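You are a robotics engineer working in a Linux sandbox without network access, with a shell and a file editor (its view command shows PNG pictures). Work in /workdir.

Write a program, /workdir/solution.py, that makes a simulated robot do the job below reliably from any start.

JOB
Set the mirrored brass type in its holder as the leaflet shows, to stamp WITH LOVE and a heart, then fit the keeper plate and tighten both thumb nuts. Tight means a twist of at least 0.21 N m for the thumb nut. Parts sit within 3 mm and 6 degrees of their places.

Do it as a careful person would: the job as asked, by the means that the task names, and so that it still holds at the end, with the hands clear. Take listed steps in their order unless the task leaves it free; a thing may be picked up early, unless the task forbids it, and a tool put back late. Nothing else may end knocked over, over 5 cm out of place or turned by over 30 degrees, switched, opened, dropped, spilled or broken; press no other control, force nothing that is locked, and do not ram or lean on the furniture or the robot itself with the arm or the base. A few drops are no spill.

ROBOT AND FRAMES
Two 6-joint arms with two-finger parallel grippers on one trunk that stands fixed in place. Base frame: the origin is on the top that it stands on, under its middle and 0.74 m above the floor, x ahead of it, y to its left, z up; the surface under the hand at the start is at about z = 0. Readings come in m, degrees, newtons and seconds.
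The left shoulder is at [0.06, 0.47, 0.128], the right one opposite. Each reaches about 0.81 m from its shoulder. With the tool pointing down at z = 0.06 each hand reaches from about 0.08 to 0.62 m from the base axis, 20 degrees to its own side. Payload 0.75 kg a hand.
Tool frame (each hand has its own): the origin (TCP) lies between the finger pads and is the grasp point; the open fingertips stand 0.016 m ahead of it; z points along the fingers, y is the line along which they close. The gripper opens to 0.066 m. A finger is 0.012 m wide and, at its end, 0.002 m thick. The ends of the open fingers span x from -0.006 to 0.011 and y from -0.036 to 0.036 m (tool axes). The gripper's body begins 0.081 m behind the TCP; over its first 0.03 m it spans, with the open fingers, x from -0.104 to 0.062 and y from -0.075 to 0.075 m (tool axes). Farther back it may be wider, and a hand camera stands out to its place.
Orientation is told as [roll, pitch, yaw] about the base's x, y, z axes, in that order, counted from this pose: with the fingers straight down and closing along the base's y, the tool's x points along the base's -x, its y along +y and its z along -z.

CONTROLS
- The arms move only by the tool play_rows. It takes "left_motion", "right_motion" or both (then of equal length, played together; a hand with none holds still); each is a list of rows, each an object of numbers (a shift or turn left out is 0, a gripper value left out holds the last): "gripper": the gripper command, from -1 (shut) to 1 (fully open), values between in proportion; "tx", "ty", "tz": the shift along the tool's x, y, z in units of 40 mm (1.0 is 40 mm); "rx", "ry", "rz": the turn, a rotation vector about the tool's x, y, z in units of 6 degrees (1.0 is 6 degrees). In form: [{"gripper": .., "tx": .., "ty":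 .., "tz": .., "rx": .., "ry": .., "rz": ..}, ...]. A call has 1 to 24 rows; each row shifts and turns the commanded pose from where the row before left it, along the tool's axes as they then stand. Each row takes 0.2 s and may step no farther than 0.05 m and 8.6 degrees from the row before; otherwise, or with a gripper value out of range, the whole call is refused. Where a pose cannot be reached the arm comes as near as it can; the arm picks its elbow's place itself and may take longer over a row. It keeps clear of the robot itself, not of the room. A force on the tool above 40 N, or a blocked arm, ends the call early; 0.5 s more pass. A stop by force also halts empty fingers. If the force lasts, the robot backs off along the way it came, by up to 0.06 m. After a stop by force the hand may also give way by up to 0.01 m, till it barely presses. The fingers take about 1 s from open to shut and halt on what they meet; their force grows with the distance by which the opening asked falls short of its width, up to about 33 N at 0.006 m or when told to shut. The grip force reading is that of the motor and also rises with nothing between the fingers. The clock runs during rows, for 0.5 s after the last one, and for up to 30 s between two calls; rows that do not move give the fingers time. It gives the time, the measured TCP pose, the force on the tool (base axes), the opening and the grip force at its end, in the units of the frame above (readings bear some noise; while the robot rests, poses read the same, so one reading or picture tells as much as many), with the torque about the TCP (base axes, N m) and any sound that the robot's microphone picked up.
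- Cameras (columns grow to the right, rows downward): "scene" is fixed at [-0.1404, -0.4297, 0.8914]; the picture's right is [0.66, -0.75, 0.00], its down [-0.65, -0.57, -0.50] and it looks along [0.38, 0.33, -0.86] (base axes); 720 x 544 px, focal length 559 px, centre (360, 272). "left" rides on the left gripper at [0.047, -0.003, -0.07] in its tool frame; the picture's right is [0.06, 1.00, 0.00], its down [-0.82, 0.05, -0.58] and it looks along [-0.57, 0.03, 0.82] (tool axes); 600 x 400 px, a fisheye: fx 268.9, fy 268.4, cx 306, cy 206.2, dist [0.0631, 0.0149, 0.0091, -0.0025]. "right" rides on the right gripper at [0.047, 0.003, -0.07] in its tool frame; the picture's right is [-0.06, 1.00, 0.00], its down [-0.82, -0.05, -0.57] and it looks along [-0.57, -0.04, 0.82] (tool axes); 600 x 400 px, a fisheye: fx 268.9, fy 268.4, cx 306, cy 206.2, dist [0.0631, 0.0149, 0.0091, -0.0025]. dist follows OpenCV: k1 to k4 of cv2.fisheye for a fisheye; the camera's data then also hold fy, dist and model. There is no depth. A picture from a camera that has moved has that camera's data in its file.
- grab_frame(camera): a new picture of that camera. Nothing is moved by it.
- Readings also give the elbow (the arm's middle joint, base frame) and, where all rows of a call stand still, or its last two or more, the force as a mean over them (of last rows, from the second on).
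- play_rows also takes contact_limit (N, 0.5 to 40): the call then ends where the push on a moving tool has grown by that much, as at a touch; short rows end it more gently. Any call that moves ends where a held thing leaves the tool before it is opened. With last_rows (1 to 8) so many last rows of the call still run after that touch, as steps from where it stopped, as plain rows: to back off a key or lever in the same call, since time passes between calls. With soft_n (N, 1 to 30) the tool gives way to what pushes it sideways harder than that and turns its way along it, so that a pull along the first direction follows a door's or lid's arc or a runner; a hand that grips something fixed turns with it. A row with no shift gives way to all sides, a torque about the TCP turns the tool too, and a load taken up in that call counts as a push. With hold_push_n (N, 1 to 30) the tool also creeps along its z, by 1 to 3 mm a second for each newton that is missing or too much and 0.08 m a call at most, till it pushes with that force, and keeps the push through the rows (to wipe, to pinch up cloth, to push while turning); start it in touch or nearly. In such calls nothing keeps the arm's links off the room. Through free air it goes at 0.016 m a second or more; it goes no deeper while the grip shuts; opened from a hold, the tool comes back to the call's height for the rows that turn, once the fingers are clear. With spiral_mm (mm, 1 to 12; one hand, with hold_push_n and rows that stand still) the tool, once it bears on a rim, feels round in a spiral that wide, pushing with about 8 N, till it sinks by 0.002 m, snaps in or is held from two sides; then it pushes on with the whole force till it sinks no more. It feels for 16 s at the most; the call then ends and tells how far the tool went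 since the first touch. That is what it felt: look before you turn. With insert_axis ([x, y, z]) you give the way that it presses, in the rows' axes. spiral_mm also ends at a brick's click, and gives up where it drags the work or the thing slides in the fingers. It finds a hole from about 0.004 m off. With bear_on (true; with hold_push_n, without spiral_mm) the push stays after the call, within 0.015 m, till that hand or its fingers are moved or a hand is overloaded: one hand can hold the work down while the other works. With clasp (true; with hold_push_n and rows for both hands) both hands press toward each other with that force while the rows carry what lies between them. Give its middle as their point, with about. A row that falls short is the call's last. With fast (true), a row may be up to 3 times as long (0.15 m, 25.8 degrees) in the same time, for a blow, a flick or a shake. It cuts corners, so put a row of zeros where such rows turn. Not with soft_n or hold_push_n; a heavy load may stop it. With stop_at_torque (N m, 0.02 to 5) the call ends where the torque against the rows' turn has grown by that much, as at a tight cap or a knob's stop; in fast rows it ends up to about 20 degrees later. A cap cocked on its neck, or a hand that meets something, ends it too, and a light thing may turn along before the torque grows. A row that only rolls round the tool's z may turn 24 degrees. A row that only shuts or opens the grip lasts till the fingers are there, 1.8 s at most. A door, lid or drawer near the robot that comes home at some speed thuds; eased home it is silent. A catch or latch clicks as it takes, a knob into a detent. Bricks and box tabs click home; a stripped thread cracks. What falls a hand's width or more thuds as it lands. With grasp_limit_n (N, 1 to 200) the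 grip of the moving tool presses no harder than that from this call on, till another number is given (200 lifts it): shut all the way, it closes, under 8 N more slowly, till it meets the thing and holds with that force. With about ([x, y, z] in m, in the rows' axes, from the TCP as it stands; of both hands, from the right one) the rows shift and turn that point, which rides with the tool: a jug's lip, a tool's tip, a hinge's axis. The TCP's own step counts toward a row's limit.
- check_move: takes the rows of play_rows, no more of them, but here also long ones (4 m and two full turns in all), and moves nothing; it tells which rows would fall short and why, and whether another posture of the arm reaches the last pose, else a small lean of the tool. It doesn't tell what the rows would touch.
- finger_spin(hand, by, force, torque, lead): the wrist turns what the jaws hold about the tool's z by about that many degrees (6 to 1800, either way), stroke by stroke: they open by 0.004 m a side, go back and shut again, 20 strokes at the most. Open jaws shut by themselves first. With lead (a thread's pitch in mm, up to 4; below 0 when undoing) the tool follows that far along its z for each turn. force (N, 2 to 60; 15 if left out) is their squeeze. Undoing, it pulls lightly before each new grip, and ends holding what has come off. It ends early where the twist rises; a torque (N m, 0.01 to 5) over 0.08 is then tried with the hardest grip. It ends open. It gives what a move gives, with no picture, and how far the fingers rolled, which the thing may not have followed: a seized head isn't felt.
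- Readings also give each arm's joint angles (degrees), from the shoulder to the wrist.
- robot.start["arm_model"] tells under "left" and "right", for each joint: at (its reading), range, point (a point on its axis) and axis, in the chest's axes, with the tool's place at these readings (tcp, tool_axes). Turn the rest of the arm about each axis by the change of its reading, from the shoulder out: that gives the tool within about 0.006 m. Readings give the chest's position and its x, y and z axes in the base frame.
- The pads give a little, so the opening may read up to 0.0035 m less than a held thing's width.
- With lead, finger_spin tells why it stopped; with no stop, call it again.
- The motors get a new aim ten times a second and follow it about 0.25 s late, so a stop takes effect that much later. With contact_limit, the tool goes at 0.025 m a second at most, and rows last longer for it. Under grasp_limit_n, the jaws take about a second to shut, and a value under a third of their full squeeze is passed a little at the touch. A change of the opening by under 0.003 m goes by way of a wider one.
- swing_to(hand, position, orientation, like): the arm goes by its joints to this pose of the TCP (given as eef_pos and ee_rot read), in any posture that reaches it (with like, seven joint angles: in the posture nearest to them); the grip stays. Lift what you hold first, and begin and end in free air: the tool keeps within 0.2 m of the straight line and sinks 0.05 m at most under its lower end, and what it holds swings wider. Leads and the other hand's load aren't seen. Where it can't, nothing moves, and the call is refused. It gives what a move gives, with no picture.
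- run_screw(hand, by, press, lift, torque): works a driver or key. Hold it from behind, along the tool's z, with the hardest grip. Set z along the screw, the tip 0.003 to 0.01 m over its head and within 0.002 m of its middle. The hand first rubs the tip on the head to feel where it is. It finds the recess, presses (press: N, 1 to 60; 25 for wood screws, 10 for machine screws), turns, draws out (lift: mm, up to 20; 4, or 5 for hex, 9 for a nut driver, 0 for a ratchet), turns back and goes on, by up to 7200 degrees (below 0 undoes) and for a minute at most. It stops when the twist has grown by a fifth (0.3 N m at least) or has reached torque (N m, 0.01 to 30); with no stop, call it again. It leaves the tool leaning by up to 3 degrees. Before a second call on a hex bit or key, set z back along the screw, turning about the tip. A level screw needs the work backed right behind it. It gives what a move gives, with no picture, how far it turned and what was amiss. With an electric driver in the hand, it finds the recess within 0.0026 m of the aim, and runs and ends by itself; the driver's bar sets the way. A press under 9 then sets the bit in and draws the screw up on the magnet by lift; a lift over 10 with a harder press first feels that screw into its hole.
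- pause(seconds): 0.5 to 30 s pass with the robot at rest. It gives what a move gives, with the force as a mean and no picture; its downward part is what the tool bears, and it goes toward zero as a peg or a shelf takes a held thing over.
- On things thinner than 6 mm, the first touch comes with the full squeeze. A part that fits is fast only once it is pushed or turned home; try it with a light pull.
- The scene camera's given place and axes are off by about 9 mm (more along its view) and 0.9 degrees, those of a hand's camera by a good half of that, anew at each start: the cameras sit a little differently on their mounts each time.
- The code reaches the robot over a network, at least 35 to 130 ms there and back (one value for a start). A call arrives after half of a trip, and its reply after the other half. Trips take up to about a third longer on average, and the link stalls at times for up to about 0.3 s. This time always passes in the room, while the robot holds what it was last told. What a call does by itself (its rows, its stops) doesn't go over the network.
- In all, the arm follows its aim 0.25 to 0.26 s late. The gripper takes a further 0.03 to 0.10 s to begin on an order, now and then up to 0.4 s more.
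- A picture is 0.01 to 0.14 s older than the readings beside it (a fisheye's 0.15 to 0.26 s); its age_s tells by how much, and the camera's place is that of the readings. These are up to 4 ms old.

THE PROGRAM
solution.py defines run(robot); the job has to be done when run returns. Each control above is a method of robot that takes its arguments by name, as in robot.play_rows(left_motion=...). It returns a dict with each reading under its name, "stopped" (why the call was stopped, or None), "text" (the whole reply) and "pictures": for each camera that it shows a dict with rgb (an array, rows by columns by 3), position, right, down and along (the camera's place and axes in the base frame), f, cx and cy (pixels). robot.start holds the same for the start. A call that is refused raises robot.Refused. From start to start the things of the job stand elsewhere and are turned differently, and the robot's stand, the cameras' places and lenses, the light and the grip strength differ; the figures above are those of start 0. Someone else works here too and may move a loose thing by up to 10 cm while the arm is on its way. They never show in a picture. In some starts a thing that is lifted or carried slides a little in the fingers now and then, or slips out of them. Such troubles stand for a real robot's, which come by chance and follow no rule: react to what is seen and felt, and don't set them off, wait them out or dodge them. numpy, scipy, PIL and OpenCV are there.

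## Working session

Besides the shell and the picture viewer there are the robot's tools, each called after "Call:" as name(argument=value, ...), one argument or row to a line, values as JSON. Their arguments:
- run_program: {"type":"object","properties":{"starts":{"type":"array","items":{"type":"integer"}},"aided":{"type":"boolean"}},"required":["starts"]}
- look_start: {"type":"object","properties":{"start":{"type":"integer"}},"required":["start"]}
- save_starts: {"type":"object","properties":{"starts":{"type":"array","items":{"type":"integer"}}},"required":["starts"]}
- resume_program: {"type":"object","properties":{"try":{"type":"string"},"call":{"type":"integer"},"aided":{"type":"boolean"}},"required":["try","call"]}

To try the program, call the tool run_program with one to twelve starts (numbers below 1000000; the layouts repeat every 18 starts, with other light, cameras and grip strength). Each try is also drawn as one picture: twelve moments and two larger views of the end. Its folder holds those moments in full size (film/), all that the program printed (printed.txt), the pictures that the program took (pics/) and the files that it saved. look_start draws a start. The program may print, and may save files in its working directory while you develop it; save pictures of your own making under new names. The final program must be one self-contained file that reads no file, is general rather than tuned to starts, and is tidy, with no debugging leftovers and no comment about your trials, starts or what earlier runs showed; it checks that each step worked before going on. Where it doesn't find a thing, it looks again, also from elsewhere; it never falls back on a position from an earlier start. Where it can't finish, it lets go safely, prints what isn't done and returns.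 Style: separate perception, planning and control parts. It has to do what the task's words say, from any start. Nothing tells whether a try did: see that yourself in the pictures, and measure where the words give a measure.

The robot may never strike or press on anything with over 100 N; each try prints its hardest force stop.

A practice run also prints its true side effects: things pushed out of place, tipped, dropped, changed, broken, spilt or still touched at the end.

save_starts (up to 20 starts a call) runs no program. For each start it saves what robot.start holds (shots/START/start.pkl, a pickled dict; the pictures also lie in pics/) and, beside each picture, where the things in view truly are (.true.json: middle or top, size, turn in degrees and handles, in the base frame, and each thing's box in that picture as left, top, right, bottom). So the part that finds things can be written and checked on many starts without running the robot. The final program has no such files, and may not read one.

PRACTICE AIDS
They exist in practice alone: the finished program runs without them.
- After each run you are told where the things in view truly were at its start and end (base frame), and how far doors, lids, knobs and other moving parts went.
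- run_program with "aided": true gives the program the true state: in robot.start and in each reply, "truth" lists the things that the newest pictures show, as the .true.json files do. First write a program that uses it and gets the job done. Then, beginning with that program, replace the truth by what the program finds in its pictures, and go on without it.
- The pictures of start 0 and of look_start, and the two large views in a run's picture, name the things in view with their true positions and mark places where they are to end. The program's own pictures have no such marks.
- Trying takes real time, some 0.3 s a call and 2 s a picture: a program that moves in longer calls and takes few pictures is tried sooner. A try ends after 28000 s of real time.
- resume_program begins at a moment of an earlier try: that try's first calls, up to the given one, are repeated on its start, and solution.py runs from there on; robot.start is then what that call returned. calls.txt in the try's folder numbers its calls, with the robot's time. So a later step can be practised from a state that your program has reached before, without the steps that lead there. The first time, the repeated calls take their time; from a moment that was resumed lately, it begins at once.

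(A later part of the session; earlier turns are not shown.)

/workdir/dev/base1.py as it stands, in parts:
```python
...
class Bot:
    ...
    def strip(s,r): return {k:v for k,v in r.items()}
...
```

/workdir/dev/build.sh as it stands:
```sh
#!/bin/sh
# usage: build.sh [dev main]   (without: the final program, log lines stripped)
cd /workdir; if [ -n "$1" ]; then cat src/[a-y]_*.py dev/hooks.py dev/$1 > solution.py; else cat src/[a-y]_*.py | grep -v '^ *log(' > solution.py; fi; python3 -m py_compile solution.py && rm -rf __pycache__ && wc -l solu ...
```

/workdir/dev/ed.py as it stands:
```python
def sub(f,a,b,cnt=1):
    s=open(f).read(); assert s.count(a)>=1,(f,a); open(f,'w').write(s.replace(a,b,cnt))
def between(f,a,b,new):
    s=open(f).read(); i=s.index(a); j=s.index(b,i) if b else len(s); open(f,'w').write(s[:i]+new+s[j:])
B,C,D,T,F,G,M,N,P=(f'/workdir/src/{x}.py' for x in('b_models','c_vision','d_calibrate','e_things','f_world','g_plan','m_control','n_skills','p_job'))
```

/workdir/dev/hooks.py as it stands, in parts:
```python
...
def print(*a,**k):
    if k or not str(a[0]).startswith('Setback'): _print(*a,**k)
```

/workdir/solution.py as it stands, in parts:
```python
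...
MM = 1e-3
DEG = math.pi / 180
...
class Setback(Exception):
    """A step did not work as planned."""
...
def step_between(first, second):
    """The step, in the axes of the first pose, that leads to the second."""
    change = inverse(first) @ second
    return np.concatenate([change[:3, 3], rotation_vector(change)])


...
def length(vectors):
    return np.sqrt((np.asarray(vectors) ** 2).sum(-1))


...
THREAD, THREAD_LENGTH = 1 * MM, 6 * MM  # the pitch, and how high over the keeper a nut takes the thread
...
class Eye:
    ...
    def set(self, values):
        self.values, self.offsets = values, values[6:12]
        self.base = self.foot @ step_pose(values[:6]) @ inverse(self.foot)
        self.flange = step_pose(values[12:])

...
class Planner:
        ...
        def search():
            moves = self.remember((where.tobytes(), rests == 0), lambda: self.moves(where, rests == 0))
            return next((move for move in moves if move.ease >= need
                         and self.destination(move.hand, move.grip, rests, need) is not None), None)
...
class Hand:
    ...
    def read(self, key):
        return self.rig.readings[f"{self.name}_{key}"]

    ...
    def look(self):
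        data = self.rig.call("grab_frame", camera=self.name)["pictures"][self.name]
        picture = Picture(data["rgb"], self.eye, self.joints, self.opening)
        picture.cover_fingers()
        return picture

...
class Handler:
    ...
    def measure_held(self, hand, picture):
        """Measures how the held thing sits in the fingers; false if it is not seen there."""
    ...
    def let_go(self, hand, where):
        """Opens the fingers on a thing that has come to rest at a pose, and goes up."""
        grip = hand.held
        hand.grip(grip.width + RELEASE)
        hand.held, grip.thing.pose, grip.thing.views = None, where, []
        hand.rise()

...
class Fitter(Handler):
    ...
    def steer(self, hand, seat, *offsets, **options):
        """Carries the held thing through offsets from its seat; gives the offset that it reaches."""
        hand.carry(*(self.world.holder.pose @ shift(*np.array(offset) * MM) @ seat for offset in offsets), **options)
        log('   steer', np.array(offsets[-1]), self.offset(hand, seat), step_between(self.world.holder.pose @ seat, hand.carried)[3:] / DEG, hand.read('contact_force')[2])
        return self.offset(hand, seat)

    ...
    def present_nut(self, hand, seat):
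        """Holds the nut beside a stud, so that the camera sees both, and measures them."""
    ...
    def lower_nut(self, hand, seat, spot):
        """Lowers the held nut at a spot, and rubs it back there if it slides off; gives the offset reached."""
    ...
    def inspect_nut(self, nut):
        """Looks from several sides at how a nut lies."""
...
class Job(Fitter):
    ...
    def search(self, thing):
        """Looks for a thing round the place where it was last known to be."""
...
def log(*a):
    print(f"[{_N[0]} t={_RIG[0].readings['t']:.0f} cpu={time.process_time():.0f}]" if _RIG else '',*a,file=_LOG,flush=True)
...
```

```bash
cd /workdir; grep -h -B1 TRIAL runs/040_start*/log.txt | grep steer | sed 's/.*steer//' | python3 -c "
import sys,re,numpy as np
A=np.array([[float(x) for x in re.findall(r'-?\d+\.?\d*(?:e-?\d+)?',l)] for l in sys.stdin])
o=np.argsort(A[:,5])[:12]; print(np.round(A[o][:,[3,4,5,9]],1)); print(len(A))"; grep -n -B6 -A1 "SETBACK" runs/040_start129/log.txt | cut -c1-170 | head -40; grep -h -B4 "TRIAL.*false" runs/040_start*/log.txt | grep -v "nut held\|^--"| cut -c1-130 | head -40
```

```text
[[ -2.    3.8  -5.2 -14.8]
 [ -4.6   1.5  -3.5 -14.8]
 [ -2.3   2.3  -2.4 -15.8]
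 [ -0.3  -0.7  -2.2 -11.6]
 [  0.6  -0.8   1.9  -3.1]
 [  1.8  -1.1   2.   -3.2]
 [ -0.6   1.5   2.3  -2.4]
 [ -0.2   1.1   2.5  -1.6]
 [ -0.7  -0.9   2.5  -2. ]
 [ -0.2   0.7   2.7  -3.3]
 [  0.4  -0.9   2.7  -2.8]
 [ -0.4   0.4   2.8  -2.9]]
175
120-[164 t=241 cpu=17]    steer [-0.47  0.9   5.  ] [-1.99  3.82 -5.23] [0.65 0.97 0.01] -14.8
121-[164 t=241 cpu=17] TRIAL ["left", true, [-0.47, 0.9, -5.21], [-1.99, 3.82, -5.23]]
122-[168 t=245 cpu=17]    nut held 1.0
123-[168 t=245 cpu=17]   held True [ 0.8   0.49 -0.7   0.79 -0.92 -0.17]
124-[168 t=245 cpu=17]   stud -0.14 [ 4.69 -0.49  0.04]
125-[169 t=247 cpu=17] play_rows {'fast': True} STOP stopped in row 5 (left hand): the held thing left the tool; the commanded pose is now the measured one | left joints 
126:[169 t=247 cpu=17] SETBACK the left arm was stopped: stopped in row 5 (left hand): the held thing left the tool; the commanded pose is now the measured one
127-[170 t=247 cpu=17] TRUTH H[207,-20,27]-91/0 K[209,-21,33]-91/0 N[209,92,47]154/0 N[369,135,15]-73/0
128:[170 t=247 cpu=17] SETBACK the nut has slipped out
129-[171 t=247 cpu=17] TRUTH H[207,-20,27]-91/0 K[209,-21,33]-91/0 N[209,92,47]154/0 N[369,135,15]-73/0
--
135-[184 t=269 cpu=18] pick nut left ease 1.00 open 43 lean 2 err [ 0.26 -0.86 -1.74 -0.12 -0.2   0.18]
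136-[185 t=270 cpu=18]   width -1.9 21.2
137-[188 t=273 cpu=18]    nut held 1.23
138-[188 t=273 cpu=18]   held True [-0.21 -0.42  1.31 -1.35 -0.41  0.03]
139-[188 t=273 cpu=18]   stud -0.1 [ 7.05 -6.55  0.07]
140-[194 t=283 cpu=19]   ANCHOR 0.35 [  6.03 -13.68   0.82  -0.23   0.23  -1.06]
141:[194 t=283 cpu=19] SETBACK the holder is not where it was
142-[195 t=283 cpu=19] TRUTH H[207,-20,27]-91/0 K[209,-21,33]-91/0 N[200,44,92]113/16 N[369,135,15]-73/0
[268 t=364 cpu=19]    steer [ 0.13 -0.59 -5.5 ] [ 0.42 -0.33 -3.23] [0.35 0.03 0.32] 1.3
[269 t=364 cpu=19]   held True [ 0.11  0.08  0.67  0.52 -1.56 -0.08]
[270 t=366 cpu=19]    steer [ 0.42 -0.33  5.  ] [-0.69 -1.03  4.89] [-0.06  0.04  0.1 ] -0.8
[270 t=366 cpu=19] TRIAL ["right", false, [0.42, -0.33, -3.23], [-0.69, -1.03, 4.89]]
[273 t=390 cpu=22]    steer [-0.24  0.55 -5.5 ] [-0.62  0.07 -2.79] [-0.42 -0.18 -0.11] 1.4
[274 t=390 cpu=23]   held True [-0.21 -0.01  0.34  0.19 -0.19  0.02]
[275 t=392 cpu=23]    steer [-0.62  0.07  5.  ] [-0.24 -0.04  5.36] [-0.06 -0.19 -0.16] -2.3
[275 t=392 cpu=23] TRIAL ["left", false, [-0.62, 0.07, -2.79], [-0.24, -0.04, 5.36]]
[290 t=412 cpu=23]    steer [-0.64  1.03 -5.5 ] [ 0.18 -0.26 -2.72] [-0.05  0.02 -0.18] 0.6
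[291 t=412 cpu=23]   held True [-0.19 -0.01  0.33 -0.12 -0.3  -0.01]
[292 t=414 cpu=23]    steer [ 0.18 -0.26  5.  ] [0.56 1.11 5.34] [ 0.36 -0.03 -0.18] -2.3
[292 t=414 cpu=23] TRIAL ["left", false, [0.18, -0.26, -2.72], [0.56, 1.11, 5.34]]
[232 t=316 cpu=17]    steer [-0.33  0.5  -5.5 ] [ 0.15 -0.21 -2.98] [ 0.55 -0.26  0.1 ] 0.4
[233 t=316 cpu=17]   held True [-0.34 -0.11  0.8  -0.27 -0.76 -0.01]
[234 t=317 cpu=17]    steer [ 0.15 -0.21  5.  ] [-0.81  0.73  4.35] [ 0.03  0.1  -0.29] -3.6
[234 t=317 cpu=17] TRIAL ["left", false, [0.15, -0.21, -2.98], [-0.81, 0.73, 4.35]]
[282 t=373 cpu=18]    steer [-0.33  0.5  -5.5 ] [ 0.11  0.51 -3.5 ] [ 0.38 -0.34  0.12] 1.3
[283 t=373 cpu=18]   held True [-0.43 -0.07  0.99 -0.51 -0.78 -0.02]
[284 t=376 cpu=18]    steer [0.11 0.51 5.  ] [-1.2   1.56  3.89] [-0.22  0.32  0.12] -2.9
[284 t=376 cpu=18] TRIAL ["left", false, [0.11, 0.51, -3.5], [-1.2, 1.56, 3.89]]
[162 t=215 cpu=13]    steer [-0.32  0.5  -5.5 ] [ 0.15  0.18 -3.01] [-0.17  0.14 -0.32] 1.3
[163 t=215 cpu=13]   held True [-0.51 -0.09  0.85 -0.03  0.05  0.01]
[164 t=217 cpu=13]    steer [0.15 0.18 5.  ] [-0.16  0.94  5.56] [-0.05  0.   -0.3 ] -2.8
[164 t=217 cpu=13] TRIAL ["left", false, [0.15, 0.18, -3.01], [-0.16, 0.94, 5.56]]
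[208 t=268 cpu=14]    steer [-0.25 -0.54 -5.5 ] [-0.14 -0.04 -2.75] [-0.27 -0.06  0.19] 0.5
[209 t=268 cpu=14]   held True [-0.25 -0.03  0.43 -0.09  0.12 -0.  ]
[210 t=270 cpu=14]    steer [-0.14 -0.04  5.  ] [-0.4  -0.89  4.5 ] [0.07 0.33 0.13] -2.0
[210 t=270 cpu=14] TRIAL ["right", false, [-0.14, -0.04, -2.75], [-0.4, -0.89, 4.5]]
[86 t=131 cpu=11]    steer [-0.26  0.13 -5.5 ] [ 0.1  -0.5  -2.55] [0.37 0.13 0.01] -0.7
[87 t=131 cpu=11]   held True [-0.28  0.01  0.49  0.14 -0.25 -0.  ]
[88 t=133 cpu=11]    steer [ 0.1 -0.5  5. ] [0.11 0.29 4.54] [-0.14  0.14  0.04] -2.7
[88 t=133 cpu=11] TRIAL ["left", false, [0.1, -0.5, -2.55], [0.11, 0.29, 4.54]]
```

```bash
cd /workdir; cat > /tmp/e2.py <<'E'
exec(open('/workdir/dev/ed.py').read())
between(N,"        reached = self.steer(hand, seat, (*aim, -5.5), step=3 * MM, touch=True)","    def inspect_nut(self, nut):",'''        reached = spot
        for enough in -3.8, -3.3, -2.5:
            reached = self.steer(hand, seat, (*(aim + spot - reached[:2]), -5.5), step=3 * MM, touch=True)
            if reached[2] < enough:
                break
        return reached

    def sits(self, hand, seat):
        """Whether the held nut is seen to be down on the stud."""
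        if not self.measure_held(hand, hand.look()):
            return False
        miss = step_between(self.world.holder.pose @ seat, hand.held.thing.pose)
        log('  sits', miss[:3] / MM, miss[3:] / DEG, self.nut_misses)
        return length(miss[:2]) < 3.5 * MM and miss[2] < -2.5 * MM and length(miss[3:5]) < 8 * DEG

    def binds(self, hand, seat, spot):
        """Lifts the held nut gently; if the stud holds it back, it is lowered again and true is given."""
        if self.steer(hand, seat, (*spot, 5), step=1.5 * MM, touch=True)[2] > -0.5:
            return False
        log('  BINDS')
        self.steer(hand, seat, (*spot, -5.5), step=3 * MM, touch=True)
        return True

    def start_nut(self, hand, seat):
        """Puts the held nut on a stud. It is measured at each try, as a miss may tip it in the fingers."""
        world, nut = self.world, hand.held.thing
        for _ in range(10):
            self.present_nut(hand, seat)
            reached = self.lower_nut(hand, seat, self.NUT_SPOTS[self.nut_misses % len(self.NUT_SPOTS)])
            if reached[2] < -2.5 and self.sits(hand, seat) or self.binds(hand, seat, reached[:2]):
                world.fitted.append(nut)
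                world.travel[nut], self.nut_misses = THREAD_LENGTH, 0
                return self.let_go(hand, world.holder.pose @ seat)
            self.nut_misses += 1
        raise Setback("the nut does not go onto the stud")

''')
E
python3 /tmp/e2.py
cat > dev/lint.py <<'E'
import ast,sys,builtins,re,collections
src=open('/workdir/solution.py').read(); tree=ast.parse(src)
for i,l in enumerate(src.splitlines(),1):
    if len(l)>120: print('LONG',i,len(l))
    if l.rstrip()!=l: print('TRAIL',i)
    if re.search(r'\blog\(|open\(|pickle|truth|TODO|debug|trial|\bstart \d|\brun \d',l): print('WORD',i,l.strip()[:110])
loads=collections.Counter(n.id for n in ast.walk(tree) if isinstance(n,ast.Name) and isinstance(n.ctx,ast.Load))
attrs=collections.Counter(n.attr for n in ast.walk(tree) if isinstance(n,ast.Attribute) and isinstance(n.ctx,ast.Load))
top={}
for n in tree.body:
    names=[]
    if isinstance(n,(ast.FunctionDef,ast.ClassDef)): names=[n.name]
    elif isinstance(n,ast.Assign): names=[x.id for t in n.targets for x in ast.walk(t) if isinstance(x,ast.Name)]
    elif isinstance(n,(ast.Import,ast.ImportFrom)): names=[(a.asname or a.name).split('.')[0] for a in n.names]
    for k in names:
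        if k in top: print('TWICE',k,n.lineno)
        top[k]=n.lineno
        if not loads[k] and k!='run': print('UNUSED',k,n.lineno)
for c in [n for n in tree.body if isinstance(n,ast.ClassDef)]:
    for n in c.body:
        for k in ([n.name] if isinstance(n,ast.FunctionDef) else [x.id for t in n.targets for x in ast.walk(t) if isinstance(x,ast.Name)] if isinstance(n,ast.Assign) else []):
            if not attrs[k] and not k.startswith('__') and not loads[k]: print('UNUSED member',c.name,k)
for k in {n.attr for n in ast.walk(tree) if isinstance(n,ast.Attribute) and isinstance(n.ctx,ast.Store)}:
    if not attrs[k]: print('UNUSED attr',k)
def check(f,outer):
    st={n.id for n in ast.walk(f) if isinstance(n,ast.Name) and isinstance(n.ctx,ast.Store)}|{n.arg for n in ast.walk(f) if isinstance(n,ast.arg)}|{n.name for n in ast.walk(f) if isinstance(n,(ast.FunctionDef,ast.ExceptHandler)) and n is not f and n.name}
    ld={n.id for n in ast.walk(f) if isinstance(n,ast.Name) and isinstance(n.ctx,ast.Load)}
    for k in ld-st-outer: print('UNDEFINED',f.name,k)
    for k in st-ld-{'_','self'}: print('unused local',f.name,k,f.lineno)
    for k in st&set(top):
        calls=[n for n in ast.walk(f) if isinstance(n,ast.Call) and isinstance(n.func,ast.Name) and n.func.id==k]
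        print('shadow',f.name,k,'CALLED' if calls else '')
outer=set(top)|set(dir(builtins))
for n in tree.body:
    for f in ([n] if isinstance(n,ast.FunctionDef) else [m for m in n.body if isinstance(m,ast.FunctionDef)] if isinstance(n,ast.ClassDef) else []): check(f,outer)
E
dev/build.sh; python3 dev/lint.py
```

```text
2842 solution.py
WORD 229 return np.log((0.3 * colours[..., 0] + 0.7 * colours[..., 1] + 12) / (colours[..., 2] + 12)) - 0.235
WORD 233 return np.log(colours.mean(-1) + 30)
WORD 1351 trial = copy.copy(thing)
WORD 1353 trial.pose, merit = fit_nut(views, [thing.pose], square(within, 1 * MM), ON_TABLE)
WORD 1356 seen = fit_block(views, trial, reaches, trust_about(thing.pose, ON_TABLE)) > 0.4
WORD 1357 if not seen or length(trial.middle - thing.middle) > within:
WORD 1359 thing.pose = trial.pose
WORD 1473 trial = Thing(LETTER, where, block.name)
WORD 1474 if likeness > (0.8 if along else 0.7) and fit_glyph([picture], trial) > 0.5:
WORD 1475 block.pose = trial.pose
WORD 1548 trial = Thing(block.shape, shift(*along * MM * pad[:3, 0]) @ block.pose, block.name)
WORD 1549 share = fit_block([picture], trial, reaches, trust_about(block.pose, IN_FINGERS, pad))
WORD 1551 fits.append((share - 0.06 * length(step_between(block.pose, trial.pose)[3:]) / DEG, trial.pose))
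shadow bend square 
shadow best_views alike 
shadow best_views around 
shadow read_letter turned 
shadow __init__ square 
shadow moves square 
```

```bash
cd /workdir; wc -l src/*; cat src/a_*.py src/b_*.py; grep -n "#\|\"\"\"" src/c_*.py src/d_*.py | cut -d: -f3- | sed 's/^ *//' 
```

```text
   177 src/a_geometry.py
   235 src/b_models.py
   251 src/c_vision.py
   149 src/d_calibrate.py
   409 src/e_things.py
   351 src/f_world.py
   371 src/g_plan.py
   155 src/m_control.py
   550 src/n_skills.py
   233 src/p_job.py
  2881 total
"""Set mirrored brass type in its holder, fit the keeper plate and tighten both thumb nuts.

The file has five parts: geometry, the models of the things, perception, planning and control;
the job itself follows at the end. Lengths are in metres, angles in radians, poses are 4x4
matrices. The world frame has the table top at z = 0 and lies close to the robot's base frame.
"""
import copy
import functools
import itertools
import math

import cv2
import numpy as np

MM = 1e-3
DEG = math.pi / 180
UP = np.array([0.0, 0.0, 1.0])


class Setback(Exception):
    """A step did not work as planned."""


# ======================================================================================
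# Geometry
# ======================================================================================

def rot_x(angle):
    c, s = math.cos(angle), math.sin(angle)
    return np.array([[1, 0, 0], [0, c, -s], [0, s, c]])


def rot_y(angle):
    c, s = math.cos(angle), math.sin(angle)
    return np.array([[c, 0, s], [0, 1, 0], [-s, 0, c]])


def rot_z(angle):
    c, s = math.cos(angle), math.sin(angle)
    return np.array([[c, -s, 0], [s, c, 0], [0, 0, 1]])


def rotation(vector):
    return cv2.Rodrigues(np.asarray(vector, float))[0]


def rotation_vector(matrix):
    return cv2.Rodrigues(np.ascontiguousarray(matrix[:3, :3]))[0].ravel()


def pose(matrix=None, place=(0, 0, 0)):
    result = np.eye(4)
    if matrix is not None:
        result[:3, :3] = matrix
    result[:3, 3] = place
    return result


def shift(x, y, z):
    return pose(None, (x, y, z))


def raised(frame, height):
    return shift(0, 0, height) @ frame


def inverse(frame):
    return pose(frame[:3, :3].T, -frame[:3, :3].T @ frame[:3, 3])


def apply(frame, points):
    return np.asarray(points) @ frame[:3, :3].T + frame[:3, 3]


def step_pose(step):
    """The pose that a small step (shift, rotation vector) stands for."""
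    return pose(rotation(step[3:6]), step[:3])


def step_between(first, second):
    """The step, in the axes of the first pose, that leads to the second."""
    change = inverse(first) @ second
    return np.concatenate([change[:3, 3], rotation_vector(change)])


def adjoint(frame):
    """Matrix that carries a small step from the axes of a frame to those of its parent."""
    matrix, (x, y, z) = frame[:3, :3], frame[:3, 3]
    result = np.zeros((6, 6))
    result[:3, :3] = result[3:, 3:] = matrix
    result[:3, 3:] = np.array([[0, -z, y], [z, 0, -x], [-y, x, 0]]) @ matrix
    return result


def cross(a, b):
    return a[..., [1, 2, 0]] * b[..., [2, 0, 1]] - a[..., [2, 0, 1]] * b[..., [1, 2, 0]]


def length(vectors):
    return np.sqrt((np.asarray(vectors) ** 2).sum(-1))


def unit(vectors):
    return vectors / (length(vectors)[..., None] + 1e-12)


def heading(vector):
    return math.atan2(vector[1], vector[0])


def tilt_of(vector):
    """Angle between a unit vector and the vertical."""
    return math.acos(np.clip(vector[2], -1, 1))


def stiffness(*spreads):
    """Information matrix of independent values with these standard deviations."""
    return np.diag(1 / np.concatenate([np.atleast_1d(s) for s in spreads]) ** 2)


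TOOL_DOWN = np.diag([-1.0, 1.0, -1.0])


def tool_pose(place, yaw=0.0, pitch=0.0, roll=0.0):
    """A tool pose from the angles in which the robot tells orientations."""
    return pose(rot_z(yaw) @ rot_y(pitch) @ rot_x(roll) @ TOOL_DOWN, place)


class Linkage:
    """The six-joint arm as its motors see it: waist, shoulder, elbow and a spherical wrist."""

    def __init__(self, start, hand):
        model = start["arm_model"][hand]
        chest = pose(np.array(start["chest axes"]).T, start["chest position"])
        points, tcp = apply(chest, model["point"]), apply(chest, model["tcp"])
        self.shoulder = points[1]
        self.links = length(np.diff([points[1], points[3], points[5], tcp], axis=0))
        self.limits = np.array(model["range"])[[0, 1, 3, 4, 5, 6]] * DEG
        self.limits[1] += 11.2 * DEG  # the upper arm is cranked by this angle
        self.limits[2] = 24 * DEG, 160 * DEG  # leaves a centimetre of reach for corrections
        self.limits[4, 0] = 18 * DEG  # keeps the wrist out of its singular posture

    def chain(self, joints):
        """Tool pose, and a point and the direction of each joint's axis."""
        waist = rot_z(joints[0])
        elbow = self.shoulder + self.links[0] * (waist @ rot_y(joints[1]))[:, 2]
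        forearm = waist @ rot_y(joints[1] + joints[2]) @ rot_z(joints[3])
        wrist = elbow + self.links[1] * forearm[:, 2]
        tool = forearm @ rot_y(joints[4]) @ rot_z(joints[5])
        points = np.array([self.shoulder, self.shoulder, elbow, wrist, wrist, wrist])
        axes = np.array([UP, waist[:, 1], waist[:, 1], forearm[:, 2], forearm[:, 1], tool[:, 2]])
        return pose(tool, wrist + self.links[2] * tool[:, 2]), points, axes

    def forward(self, joints):
        return self.chain(joints)[0]

    def jacobian(self, joints):
        """Step of the tool, in its own axes, for a turn of each joint."""
        tool, points, axes = self.chain(joints)
        return np.hstack([cross(axes, tool[:3, 3] - points) @ tool[:3, :3], axes @ tool[:3, :3]]).T

    def solve(self, tool):
        """Joint angles for a tool pose; beyond the reach the arm is given as nearly stretched."""
        upper, fore, hand = self.links
        offset = tool[:3, 3] - hand * tool[:3, 2] - self.shoulder
        waist = heading(offset)
        cosine = (offset @ offset - upper ** 2 - fore ** 2) / (2 * upper * fore)
        elbow = math.acos(min(0.975, max(-1.0, cosine)))
        lift = (math.atan2(math.hypot(offset[0], offset[1]), offset[2])
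                - math.atan2(fore * math.sin(elbow), upper + fore * math.cos(elbow)))
        wrist = (rot_z(waist) @ rot_y(lift + elbow)).T @ tool[:3, :3]
        return np.array([waist, lift, elbow, heading(wrist[:, 2]), tilt_of(wrist[:, 2]),
                         math.atan2(wrist[2, 1], -wrist[2, 0])])

    def margin(self, joints):
        """Angle that is left to the nearest joint limit."""
        return float(np.minimum(joints - self.limits[:, 0], self.limits[:, 1] - joints).min())


# ======================================================================================
# Models of the things
# ======================================================================================

GLYPH_TOP = 34 * MM  # height of a letter's face over the underside of its block
CORNERS = np.array(list(itertools.product((False, True), repeat=3)))


def box(half_x, half_y, bottom, top, x=0.0, y=0.0):
    """Lower and upper corner of a box whose measures are given in millimetres."""
    return np.array([[x - half_x, y - half_y, bottom], [x + half_x, y + half_y, top]]) * MM


def frame_boxes(half_x, half_y, inner_x, inner_y, bottom, top):
    """Four boxes round a rectangular opening."""
    sides = [box((half_x - inner_x) / 2, half_y, bottom, top, x=s * (half_x + inner_x) / 2)
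             for s in (-1, 1)]
    ends = [box(inner_x, (half_y - inner_y) / 2, bottom, top, y=s * (half_y + inner_y) / 2)
            for s in (-1, 1)]
    return sides + ends


def box_distance(points, boxes):
    """Distance of each point from each box (the last axis); negative inside."""
    points = np.asarray(points)[..., None, :]
    beyond = np.maximum(boxes[:, 0] - points, points - boxes[:, 1])
    return length(np.maximum(beyond, 0)) + np.minimum(beyond.max(-1), 0)


WOOD = np.array([186.0, 170.0, 136.0])  # the colour of the table


def warmth(colours):
    """High on wood and brass, low on steel and on the black keeper."""
    return (colours[..., 0] - colours[..., 2]) / (colours.sum(-1) + 30)


def redness(colours):
    """High on wood, low on the green mats."""
    return (colours[..., 0] - colours[..., 1]) / (colours.sum(-1) + 30)


def colourfulness(colours):
    """High on wood, brass and the mats, low on steel and on the black keeper."""
    return np.maximum(warmth(colours), -0.02 - redness(colours))


def yellowness(colours):
    """Zero on the table, and far higher on brass than on anything else."""
    return np.log((0.3 * colours[..., 0] + 0.7 * colours[..., 1] + 12) / (colours[..., 2] + 12)) - 0.235


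def brightness(colours):
    return np.log(colours.mean(-1) + 30)


class Shape:
    """A thing made of boxes, with points along its edges.

    The cue is a measure of colour that rises where a ray leaves the thing's outline. Sides of
    steel mirror the table, so that only the edges of upper faces serve for a fine fit. A black
    top does not count as part of the outline.
    """

    def __init__(self, boxes, spacing, cue, mirrors=True, black_top=False):
        self.boxes, self.cue, self.mirrors, self.black_top = np.array(boxes), cue, mirrors, black_top
        self.height = self.boxes[:, 1, 2].max()
        self.solid = self.boxes.copy()
        self.solid[-1, 1, 2] = GLYPH_TOP if black_top else self.solid[-1, 1, 2]
        points, tangents, upper = [], [], []
        for corners in self.boxes:
            for axis, first, second in itertools.product(range(3), (0, 1), (0, 1)):
                size = corners[1, axis] - corners[0, axis]
                count = round(size / np.broadcast_to(spacing, 3)[axis])
                share = np.empty((count, 3))
                share[:, axis] = (np.arange(count) + 0.5) / max(count, 1)
                share[:, (axis + 1) % 3], share[:, (axis + 2) % 3] = first, second
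                points.append(corners[0] + share * (corners[1] - corners[0]))
                tangents.append(np.tile(np.eye(3)[axis], (count, 1)))
                upper.append(share[:, 2] == 1)
        self.points, self.tangents = np.vstack(points), np.vstack(tangents)
        self.upper = np.concatenate(upper)

    def corners(self, grow=0.0):
        """The eight corners of each box; every second one is an upper corner."""
        return np.where(CORNERS, self.boxes[:, 1:] + grow, self.boxes[:, :1] - grow)

    def cast(self, origin, rays):
        """Distance at which each ray meets the thing (inf if never) and the face that it meets.

        A face is told by its axis, or by 3 if it is the black top.
        """
        spans = (self.boxes - origin) / (rays[:, None, None] + 1e-12)
        entries = np.minimum(spans[:, :, 0], spans[:, :, 1])
        enter, leave = entries.max(-1), np.maximum(spans[:, :, 0], spans[:, :, 1]).min(-1)
        enter = np.where((enter < leave) & (enter > 0), enter, np.inf)
        index, first = np.arange(len(rays)), enter.argmin(1)
        far, face = enter[index, first], entries[index, first].argmax(-1)
        if self.black_top:
            face[(face == 2) & (first == len(self.boxes) - 1) & (rays[:, 2] < 0)] = 3
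        return far, face

    def outline(self, picture, where, fine):
        """The edges to be seen: points, pixels, outward normals and which are on the outline."""
        view = inverse(picture.camera) @ where
        eye = inverse(view)[:3, 3]
        pixels = picture.lens.project(apply(view, self.points))
        along = picture.lens.project(apply(view, self.points + 1e-4 * self.tangents)) - pixels
        keep = np.flatnonzero(picture.shows(pixels) & (length(along) > 0.02)
                              & (self.upper | (not (fine and self.mirrors))))
        offsets = self.points[keep] - eye
        keep = keep[self.cast(eye, unit(offsets))[0] > length(offsets) - 2e-4]
        pixels, normals = pixels[keep], unit(along[keep])[:, ::-1] * [-1, 1]
        (far_a, face_a), (far_b, face_b) = (
            self.cast(eye, picture.lens.rays(pixels + s * normals) @ view[:3, :3]) for s in (1, -1))
        hit_a, hit_b = np.isfinite(far_a) & (face_a < 3), np.isfinite(far_b) & (face_b < 3)
        normals[hit_a & ~hit_b] *= -1
        jump = np.abs(np.where(hit_a, far_a, 0) - np.where(hit_b, far_b, 0)) > 4 * MM
        edge = (hit_a ^ hit_b) | (hit_a & hit_b & ((face_a != face_b) | jump))
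        return self.points[keep][edge], pixels[edge], normals[edge], (hit_a ^ hit_b)[edge]


# The board, the keeper and the holder have their length along y and their underside at z = 0.
BOARD = box(120, 310, 0, 8)
MATS = Shape([box(82.5, 67.5, 8.29, 8.3, x=-22.5, y=s * 232.5) for s in (-1, 1)], 8 * MM, redness)
KEEPER = Shape(frame_boxes(21, 127.6, 9, 73, 0, 5), 6 * MM, colourfulness)
HOLDER = Shape([box(27.7, 134.8, 0, 13.3)] + frame_boxes(22, 128.1, 11.8, 73.4, 13.3, 21.7), 8 * MM, warmth)
# To find the holder again, without and with the keeper on it, its short ends are given more weight.
OPEN_HOLDER, CLOSED_HOLDER = (Shape([*HOLDER.boxes, *keeper], np.array([2.5, 8, 8]) * MM, warmth)
                              for keeper in ([], frame_boxes(21, 127.6, 9, 73, 21.7, 27)))
RESTS = [box(33, 6, 8, 20, x=20, y=s * 88) for s in (-1, 1)]
STUDS = [box(3, 3, 22, 38, y=s * 112) for s in (-1, 1)]
HOLDER_HEIGHTS, KEEPER_HEIGHTS = (8 * MM, 3 * MM), (20 * MM, 7 * MM)  # at which they may lie
SLOT_HALF, WINDOW_HALF, STUD_OFFSET = 73 * MM, 9 * MM, 112 * MM
SLOT_FLOOR, RAIL_TOP, KEEPER_TOP, STUD_TOP = 14 * MM, 22 * MM, 27 * MM, 38 * MM
# The leaflet stands on its lower edge, which runs along y, and leans away from the robot.
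LEAFLET = Shape([box(0.1, 210, 0, 297)], 10 * MM, warmth, mirrors=False)
LEAFLET_LEAN = pose(rot_y(27 * DEG))

# A block has its axes like the holder's when it is set; it is a foot with a narrower shank.
FOOT_HALF, SHANK_HALF, BLOCK_HALF, FOOT_TOP = 10 * MM, 8 * MM, 7 * MM, 7 * MM
LETTER, BLANK = (Shape([box(9.85, 6.88, 0, 7.2), box(7.85, 6.88, 7.2, top)], 2 * MM,
                       lambda colours: -0.15 * yellowness(colours), False, top > 30)
                 for top in (30.7, 25.7))
ROW = ["W", "I", "T", "H", "blank", "L", "O", "V", "E", "heart"]  # from right to left
SYMMETRIC = {"I", "H", "O", "S", "N", "blank"}
PITCH = 14.3 * MM
NUT = Shape([box(14, 6, 0, 13), box(6, 14, 0, 13), box(10.5, 10.5, 0, 13)], 5 * MM, colourfulness)
NUT_RADIUS, NUT_BORE, COLLAR_RADIUS, COLLAR_TOP = 13.7 * MM, 3.3 * MM, 8 * MM, 3 * MM
# Points on the rims of the nut, which stands on a collar: angle, radius, height, and which way their face looks.
NUT_RIMS = np.array([(k * 360 / count * DEG, *rim) for count, *rim in (
    (36, NUT_RADIUS, NUT.height, 1), (36, NUT_RADIUS, COLLAR_TOP, -1), (24, COLLAR_RADIUS, 0, -1),
    (12, NUT_BORE, NUT.height, 1), (12, NUT_BORE, 0, -1)) for k in range(count)])
# The same for a stud, from its tip, with angles from the side that is seen: the tip, its chamfer and the flanks.
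STUD_RIMS = np.array([(angle, 2, 0, 1) for angle in range(0, 360, 18)]
                     + [(angle, 3, -0.9, 1) for angle in range(90, 271, 12)]
                     + [(angle, 3, -depth, 0) for angle in (90, 270) for depth in range(2, 11)]) * [DEG, MM, MM, 1]
THREAD, THREAD_LENGTH = 1 * MM, 6 * MM  # the pitch, and how high over the keeper a nut takes the thread


def arc(x, y, half_x, half_y, first, last):
    angles = np.linspace(first, last, 16) * DEG
    return list(zip(x + half_x * np.cos(angles), y + half_y * np.sin(angles)))


# The middle lines of the letters as they print, in millimetres.
STROKES = {
    "W": [[(-4.9, 6), (-2.7, -6), (0, 5.5), (2.7, -6), (4.9, 6)]],
    "I": [[(0, -6), (0, 6)]],
    "T": [[(0, -6), (0, 5)], [(-4.2, 5.2), (4.2, 5.2)]],
    "H": [[(-3.9, -6), (-3.9, 6)], [(3.9, -6), (3.9, 6)], [(-3.9, 0.1), (3.9, 0.1)]],
    "L": [[(-3.3, 6), (-3.3, -5.2), (3.6, -5.2)]],
    "O": [arc(0, 0, 4.6, 5.1, 0, 180) + arc(0, 0, 4.6, 5.1, 180, 360)],
    "V": [[(-4.4, 6), (0, -6), (4.4, 6)]],
    "E": [[(3.8, 5.2), (-3.7, 5.2), (-3.7, -5.2), (4, -5.2)], [(-3.7, 0.1), (3.2, 0.1)]],
    "heart": [[(0, -3.7)] + arc(2.8, 2.2, 2.1, 2.0, -45, 170) + arc(-2.8, 2.2, 2.1, 2.0, 10, 225)],
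    "S": [arc(0, 2.6, 3.5, 2.5, 20, 255) + arc(0, -2.5, 3.9, 2.6, 80, -165)],
    "N": [[(-4, -6), (-4, 6), (-3.4, 6), (3.4, -6), (4, -6), (4, 6)]],
    "A": [[(-4.6, -6), (0, 6), (4.6, -6)], [(-3, -2), (3, -2)]],
}


class Glyph:
    """A mirrored letter on its block: a small picture of it, and points along its rim."""

    CELL = 0.4 * MM

    def __init__(self, name):
        fine = np.zeros((164, 164), np.uint8)
        lines = [np.round(np.array(line) * 10 + 81.5).astype(np.int32) for line in STROKES[name]]
        cv2.polylines(fine, lines, False, 1, 24)
        if name == "heart":
            cv2.fillPoly(fine, lines, 1)
        fine[:22] = fine[-22:] = 0
        soft = cv2.GaussianBlur(fine.astype(np.float32), None, 5)
        self.image = cv2.resize(soft, (41, 41), interpolation=cv2.INTER_AREA)[4:-4, 4:-4]
        rim = np.vstack(cv2.findContours(fine, cv2.RETR_LIST, cv2.CHAIN_APPROX_NONE)[0])[::12, 0, ::-1]
        slope = np.stack(np.gradient(soft), -1)[rim[:, 0], rim[:, 1]]
        self.points = np.column_stack([(rim - 81.5) * 0.1 * MM, np.full(len(rim), GLYPH_TOP)])
        self.normals = np.column_stack([-unit(slope), np.zeros(len(rim))])


GLYPHS = {name: Glyph(name) for name in STROKES}

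# Straight edges of a finger in the tool frame; y counts outward from the finger's tip.
FINGER_EDGES = np.array([[(-21.8, 5.6, -40), (-1.4, 0, 16)], [(-1.4, 0, 16), (8.4, 0, 16)],
                         [(8.4, 1.9, 16), (15.6, 17.5, -20)]]) * MM
FINGER_COVER = np.array([(-37, 9, -80), (-2.4, -1, 17), (9.5, -1, 17), (9.5, 3, 17), (18, 19, -18),
                         (21, 21, -27), (21, 45, -31), (14, 70, -65)]) * MM


def finger_points():
    """Points on the skin of a finger; y counts outward from its tip."""
    points = []
    for z in 16, 12.5, 9, 5, 0, -6, -13, -20, -27, -32, -42, -55:
        back = 16 - z
        far, near = -1.4 - 0.364 * back, min(8.4 + 0.2 * back, 20)
        inner, outer = 0.1 * back, np.interp(back, (0, 36, 43, 48), (1.9, 17.5, 22, 42))
        points += [(x, y, z) for x in np.linspace(far, near, 4) for y in (inner, outer)]
        points += [(x, y, z) for x in (far, near) for y in np.linspace(inner, outer, 4)[1:3] if back > 10]
    return np.array(points) * MM


FINGER = finger_points()
# Balls (middle and radius) that hold the two cameras, the rail and the motor of the gripper.
PALM = np.array([(x, y, z, 12) for x, z in ((53, -72), (53, -95), (35, -72)) for y in (-10, 10)]
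                + [(x, y, z, 15) for x, z in ((-92, -103), (-92, -125), (-65, -100)) for y in (-12, 12)]
                + [(0, y, -98, 22) for y in (-60, -30, 0, 30, 60)]
                + [(0, 0, z, 42) for z in (-130, -165, -200)]) * MM
POST_FOOT = [box(50, 28, 0, 50), box(28, 50, 0, 50), box(38, 38, 0, 100)]
POST, POST_LEAN = [box(26, 26, 0, 700)], pose(rot_y(-16 * DEG), (0, 0, 0.08))
ARM_FOOT = [box(102, 45, 0, 22), box(45, 102, 0, 22), box(78, 78, 0, 22), box(62, 62, 0, 150),
            box(60, 60, 0, 80, x=-140)]
# ======================================================================================
# Perception: pictures and edges
# ======================================================================================
"""A fisheye lens."""
"""A hand camera's picture, with the state of the arm in which it was taken."""
"""Marks what the fingers and the rim of the lens hide."""
"""A copy of the picture in which these things are covered."""
"""How clearly an edge passes near each pixel, as a vector that has twice the angle of its normal."""
"""Colours, without the camera's cast, at a two-dimensional array of pixels."""
"""Place and height of the highest inner peak of each row; the height is 0 without a peak."""
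"""Looks along each normal for an edge: its offset in pixels and whether one was found."""
"""Edge points of a thing, each with the plane through the camera in which it was seen."""
"""Misses in pixels, and how they change with a step of the thing in its own axes."""
"""Robustly weighted normal equations for a step of the thing."""
"""Seeks the outline of a shape, and its inner edges too once the pose is nearly right."""
"""Moves a thing onto its edges; gives its pose and the share of the edge points that fit.
"""
# ======================================================================================
# Perception: where the hands truly are
# ======================================================================================
"""The true pose of a hand and of its camera as a function of the joint readings.
"""
self.balance = np.ones(3, np.float32)  # the gains that take out the camera's colour cast
"""The joint readings at which the tool truly has this pose."""
"""Step of the camera, in its own axes, for a change of each unknown."""
"""Finds the colour cast from pictures that mostly show the table."""
"""Finds the camera's place on the tool from the outline of the fingers."""
"""Top view of boxes as a 0/1 picture whose rows run along x, centred on the origin."""
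"""Best planar pose of a footprint on a map that is positive on the thing, negative off it."""
"""Mean of a judgement of colours, from -1 to 1, over the pictures that show each grid point."""
"""Finds the mats in a picture whose camera pose is still rough: their pose and Marks."""
"""Finds the holder or the keeper, both long and grey, anywhere in front of the leaflet."""
"""Fits the arms' unknowns and the poses of the things to all edges at once.
"""
trust[slot["board"][2:5]] = 1e12  # the board lies flat on the table
"""Calibrates both arms on the mats, the holder and the keeper; gives their poses, or None."""
```

```bash
cd /workdir; grep -n "#\|\"\"\"" src/e_*.py src/f_*.py src/g_*.py | cut -d: -f3- | sed 's/^ *//'; grep -n "square\b" src/c_*.py src/g_*.py | head -30; grep -n "alike\|around\b" src/[c-g]_*.py; grep -n "turned\b" src/e_*.py
```

```text
# ======================================================================================
# Perception: blocks, nuts and the leaflet
# ======================================================================================
"""A movable thing. A block's name is None till its letter has been read."""
self.views = []  # pictures that show it where it now is
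self.sure = False  # whether it has been told from close by
self.confirmed = False  # whether a search has just found it where a single look had missed it
"""Carries an information matrix from a frame (by default the world's axes) to a thing."""
"""Poses in which a block rests with its middle over the origin.
"""
"""From -1 to 1; glare tells nothing."""
"""A square cut from a picture round a point, with cells of a fixed size at that point."""
"""The silhouette of each guess (shape, pose): 1 on brass and 2 on a black top."""
"""Votes for brass and for a letter's face; where other blocks are, nothing is told."""
"""How well each guess (shape, pose), shifted by each offset, covers a block in the picture.
"""
"""The nearest pictures that show the surroundings of a point, from as many sides as may be."""
"""Seeks a flat rim that is given by points and their outward normals."""
"""Moves a standing block onto its letter alone; gives the share of the rim that fits."""
"""Moves a block onto its edges and its letter; gives the share of the edges that fit."""
"""Likeness of a block's face to each letter, and the block's pose if it were that letter."""
# Only the part of the letter's plane behind which the black plate is seen counts.
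"""Whether two poses of a block are nearly the same, but for half a turn about its length."""
"""The pose of a lying block with two of its sides upright, as the fingers will bring them."""
"""The block that best explains the brass round a seed, and the mean area that it explains."""
if len(views) > 1 and max(shares) < 0.65:  # it may lie propped on an edge
"""Finds the blocks in an area (ranges of x and y) that are not among the known ones."""
"""Points on the rims and the flanks (facing 0) of a round thing, with their pixels and their normals."""
points -= 0.5 * MM * spokes * (on_side & on_face)[:, None]  # the inner edge of a chamfer shows best
"""How much a picture speaks for a round thing at a pose, shifted by each offset."""
"""Fits the likeliest of some poses, shifted by any offset; gives the best fit and its merit, about 1 if good."""
"""The tip of the stud that stands near a pose, or None."""
"""Level offsets that fill a square."""
"""The pose of a nut that leans so far toward a heading, on the ground with its middle over the origin."""
"""The pose of a nut that has been turned over in its place."""
"""The nut round a seed, however it lies, and the merit of its fit."""
# On level ground it stands, lies on its rim or lies upside down.
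"""Positive on what is grey, but lighter than the keeper."""
"""The nuts in an area, the clearest first; taken(points) rules places out."""
"""The pose of the leaflet, which stands behind the board, or None."""
# ======================================================================================
# Perception: what is where
# ======================================================================================
PAD = shift(3.5 * MM, 0, 13 * MM)  # where the fingers hold a thing, in the tool frame
"""The place of a block of the row, in the holder's frame."""
"""By how much two poses of the holder or of the keeper differ at the studs."""
"""The things on the table, as far as they have been seen."""
self.anchor = poses["holder"]  # the holder's pose as it was seen from many sides
self.loose = []  # blocks and nuts that lie about
self.row = []  # the blocks in the slot, from right to left
self.fitted = []  # the keeper and the nuts, once they are on the holder
self.travel = {}  # how far each nut on a stud has yet to run down
self.tight = []  # the nuts that have been tightened
self.mirages = []  # what looked like a nut but was none
"""The loose blocks that lie on the holder."""
"""Poses and boxes of everything that may be in the way."""
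"""Height of what lies under points: the table, the board, the holder's rails or slot, or the keeper."""
"""Which points lie in grey things or behind the leaflet."""
"""Finds the holder and the keeper anew, in case that they have been moved."""
"""Forgets what the pictures no longer show in an area and adds what is new there."""
"""Notes a nut that has been seen, on a stud or lying about."""
"""Fits a loose thing anew; false if it is not seen within this distance of its place."""
"""Reads the letter of a standing block; gives by how much it beats the next likeliest."""
"""Measures a loose thing from close by; false if it is not there."""
# From straight above, a collar may give away a nut that is upside down; how it leans hardly shows.
"""Fits the holder or the keeper, which may have been pushed, to pictures that show both its ends."""
"""Measures the loose keeper; false if it is not there."""
"""Measures the holder from several sides; false if it is not there."""
"""Measures the blocks next to a thing."""
"""Measures the open holder from close by; false if it is not there or, to the wary, may have been pushed."""
"""Moves the holder so that the nearer stud is at a point; the other one moves least."""
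"""Measures the stud whose tip is at a seat; false if it is not there."""
"""Measures blocks in the slot by their letters; gives those that were not seen there."""
"""How far each letter that these pictures show misses its place."""
"""Measures a nut on its stud; false if it is not seen to sit square there."""
"""The pose that a nut should have on its stud."""
"""Notes that a nut has been turned clockwise by an angle."""
"""The pose, in the holder's frame, of a block that stands on the floor of the slot."""
"""How far a block of the row stands to the left of its place."""
"""Only its far end is seen, and seems a little too far off, so that only a large shift along its length is told."""
"""Brass behind the block may lead a fit astray and make it seem tipped, so that the least tipped is preferred."""
"""Measures how a thing sits in the fingers; false if it is not seen there."""
# ======================================================================================
# Planning
# ======================================================================================
TRAVEL = 70 * MM  # whatever moves across the table keeps above this height
RELEASE = 7 * MM  # by this much the fingers open to let go
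"""A tool pose raised till the hand and these points on it are at the height for travel."""
"""The solids among which the hands have to move."""
self.boxes[0, 1, 2] -= 3 * MM  # the fingertips may come close to the board and the table
"""Distance of each point (the last axis) from each of these solids."""
"""Least distance of balls from the solids and the table, as far as it is small."""
"""How freely an arm takes a pose: 1 is ample, 0 is touching or at the limit of a joint."""
# The robot keeps the hand well away from its own upper arm.
"""The same for a pose to which the hand comes down from above."""
"""A way to hold a thing: the tool's pose in the frame of the thing, and the width held.
"""
"""The corners of the thing in the tool frame."""
"""The tool pose that has its pads at a point."""
if lying and axis < 2 and lean < 25 * DEG:  # for a block whose head is hemmed in
"""A hand takes a thing with a grip, coming down with this opening."""
"""Finds how a thing gets to one of its goals, if need be by way of rests on the table.
"""
# Pairs of the number of rests and the least ease, in the order in which they are tried.
"""1 for a tool pose that is new, less for one at which the hand has failed before."""
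"""The Move with the opening that suits best."""
"""The ways to take the thing from a pose, the most natural first."""
"""Poses on free spots near the goal: first those that stand, then those that lie."""
"""Where a hand brings what it holds, with so many rests yet to come; None if nowhere."""
"""The Move with which the thing's way begins, or None."""
"""Where a hand puts down what it holds, and whether that is the goal."""
"""Where a hand can put away what it holds: where it came from, or else on a free spot."""
"""A hand, a tool pose on top of the thing and a shift that draws it to where it can be taken; or None."""
"""The Move that comes nearest to a planned tool pose now that the thing has been measured."""
"""Joint goals with a last step that slows down, so that the arm does not overshoot."""
"""Poses along a straight line, at most so far apart."""
"""Joint goals that lead evenly through these joint angles and keep the height for travel."""
"""Joint goals to a target, by way of open ground where the direct way is tight; None if there is no way."""
"""Pairs of a hand and a tool pose that show a point from as many sides as may be.
"""
"""The tool pose from which the fingers turn a nut, with the wrist at an angle."""
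"""The hand that best turns a nut, and the angles of its wrist at both ends of a stroke."""
src/c_vision.py:18:        square, (k1, k2, k3, k4) = angle * angle, self.dist
src/c_vision.py:19:        return angle * (1 + square * (k1 + square * (k2 + square * (k3 + square * k4))))
src/g_plan.py:75:    Only a square grip serves to put the thing in its place on the holder.
src/g_plan.py:78:    def __init__(self, thing, tool, width, square, cost):
src/g_plan.py:79:        self.thing, self.tool, self.width, self.square, self.cost = thing, tool, width, square, cost
src/g_plan.py:177:    def moves(self, where, square):
src/g_plan.py:183:        grips = [grip for grip in grips_of(self.thing, where) if grip.square or not square]
src/g_plan.py:214:            goals = [goal for goal in self.goals if grip.square and access(goal, None) >= need]
src/g_plan.py:276:        grips = [grip for grip in grips_of(self.thing, self.thing.pose) if grip.square or not move.grip.square]
src/e_things.py:116:    around = point + np.vstack([np.eye(3), -np.eye(3)]) * 12 * MM
src/e_things.py:117:    views = [p for p in pictures if p.shows(p.project(around)).sum() >= 5]
src/e_things.py:122:            alike = max((unit(ray) @ unit(c.camera[:3, 3] - point) for c in chosen), default=0)
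src/e_things.py:123:            return length(ray) * (1 + max(alike, 0) ** 8)
src/e_things.py:192:def alike(first, second):
src/e_things.py:222:        if not any(b.shape is shape and alike(b.pose, where) for b in found):
src/f_world.py:211:    def examine_around(self, thing, picture):
172:        turned = where @ pose(rot_z((90 * quarter + nudge) * DEG))
175:            ray = apply(inverse(turned), picture.camera[:3, 3]) - face[20, 20]
179:            light = picture.sample(picture.project(apply(turned, face[top:bottom + 8, left:right + 8]))).mean(-1)
188:                best[name] = float(scores[name].max() / total), turned @ shift(*offset, 0)
344:    """The pose of a nut that has been turned over in its place."""
```

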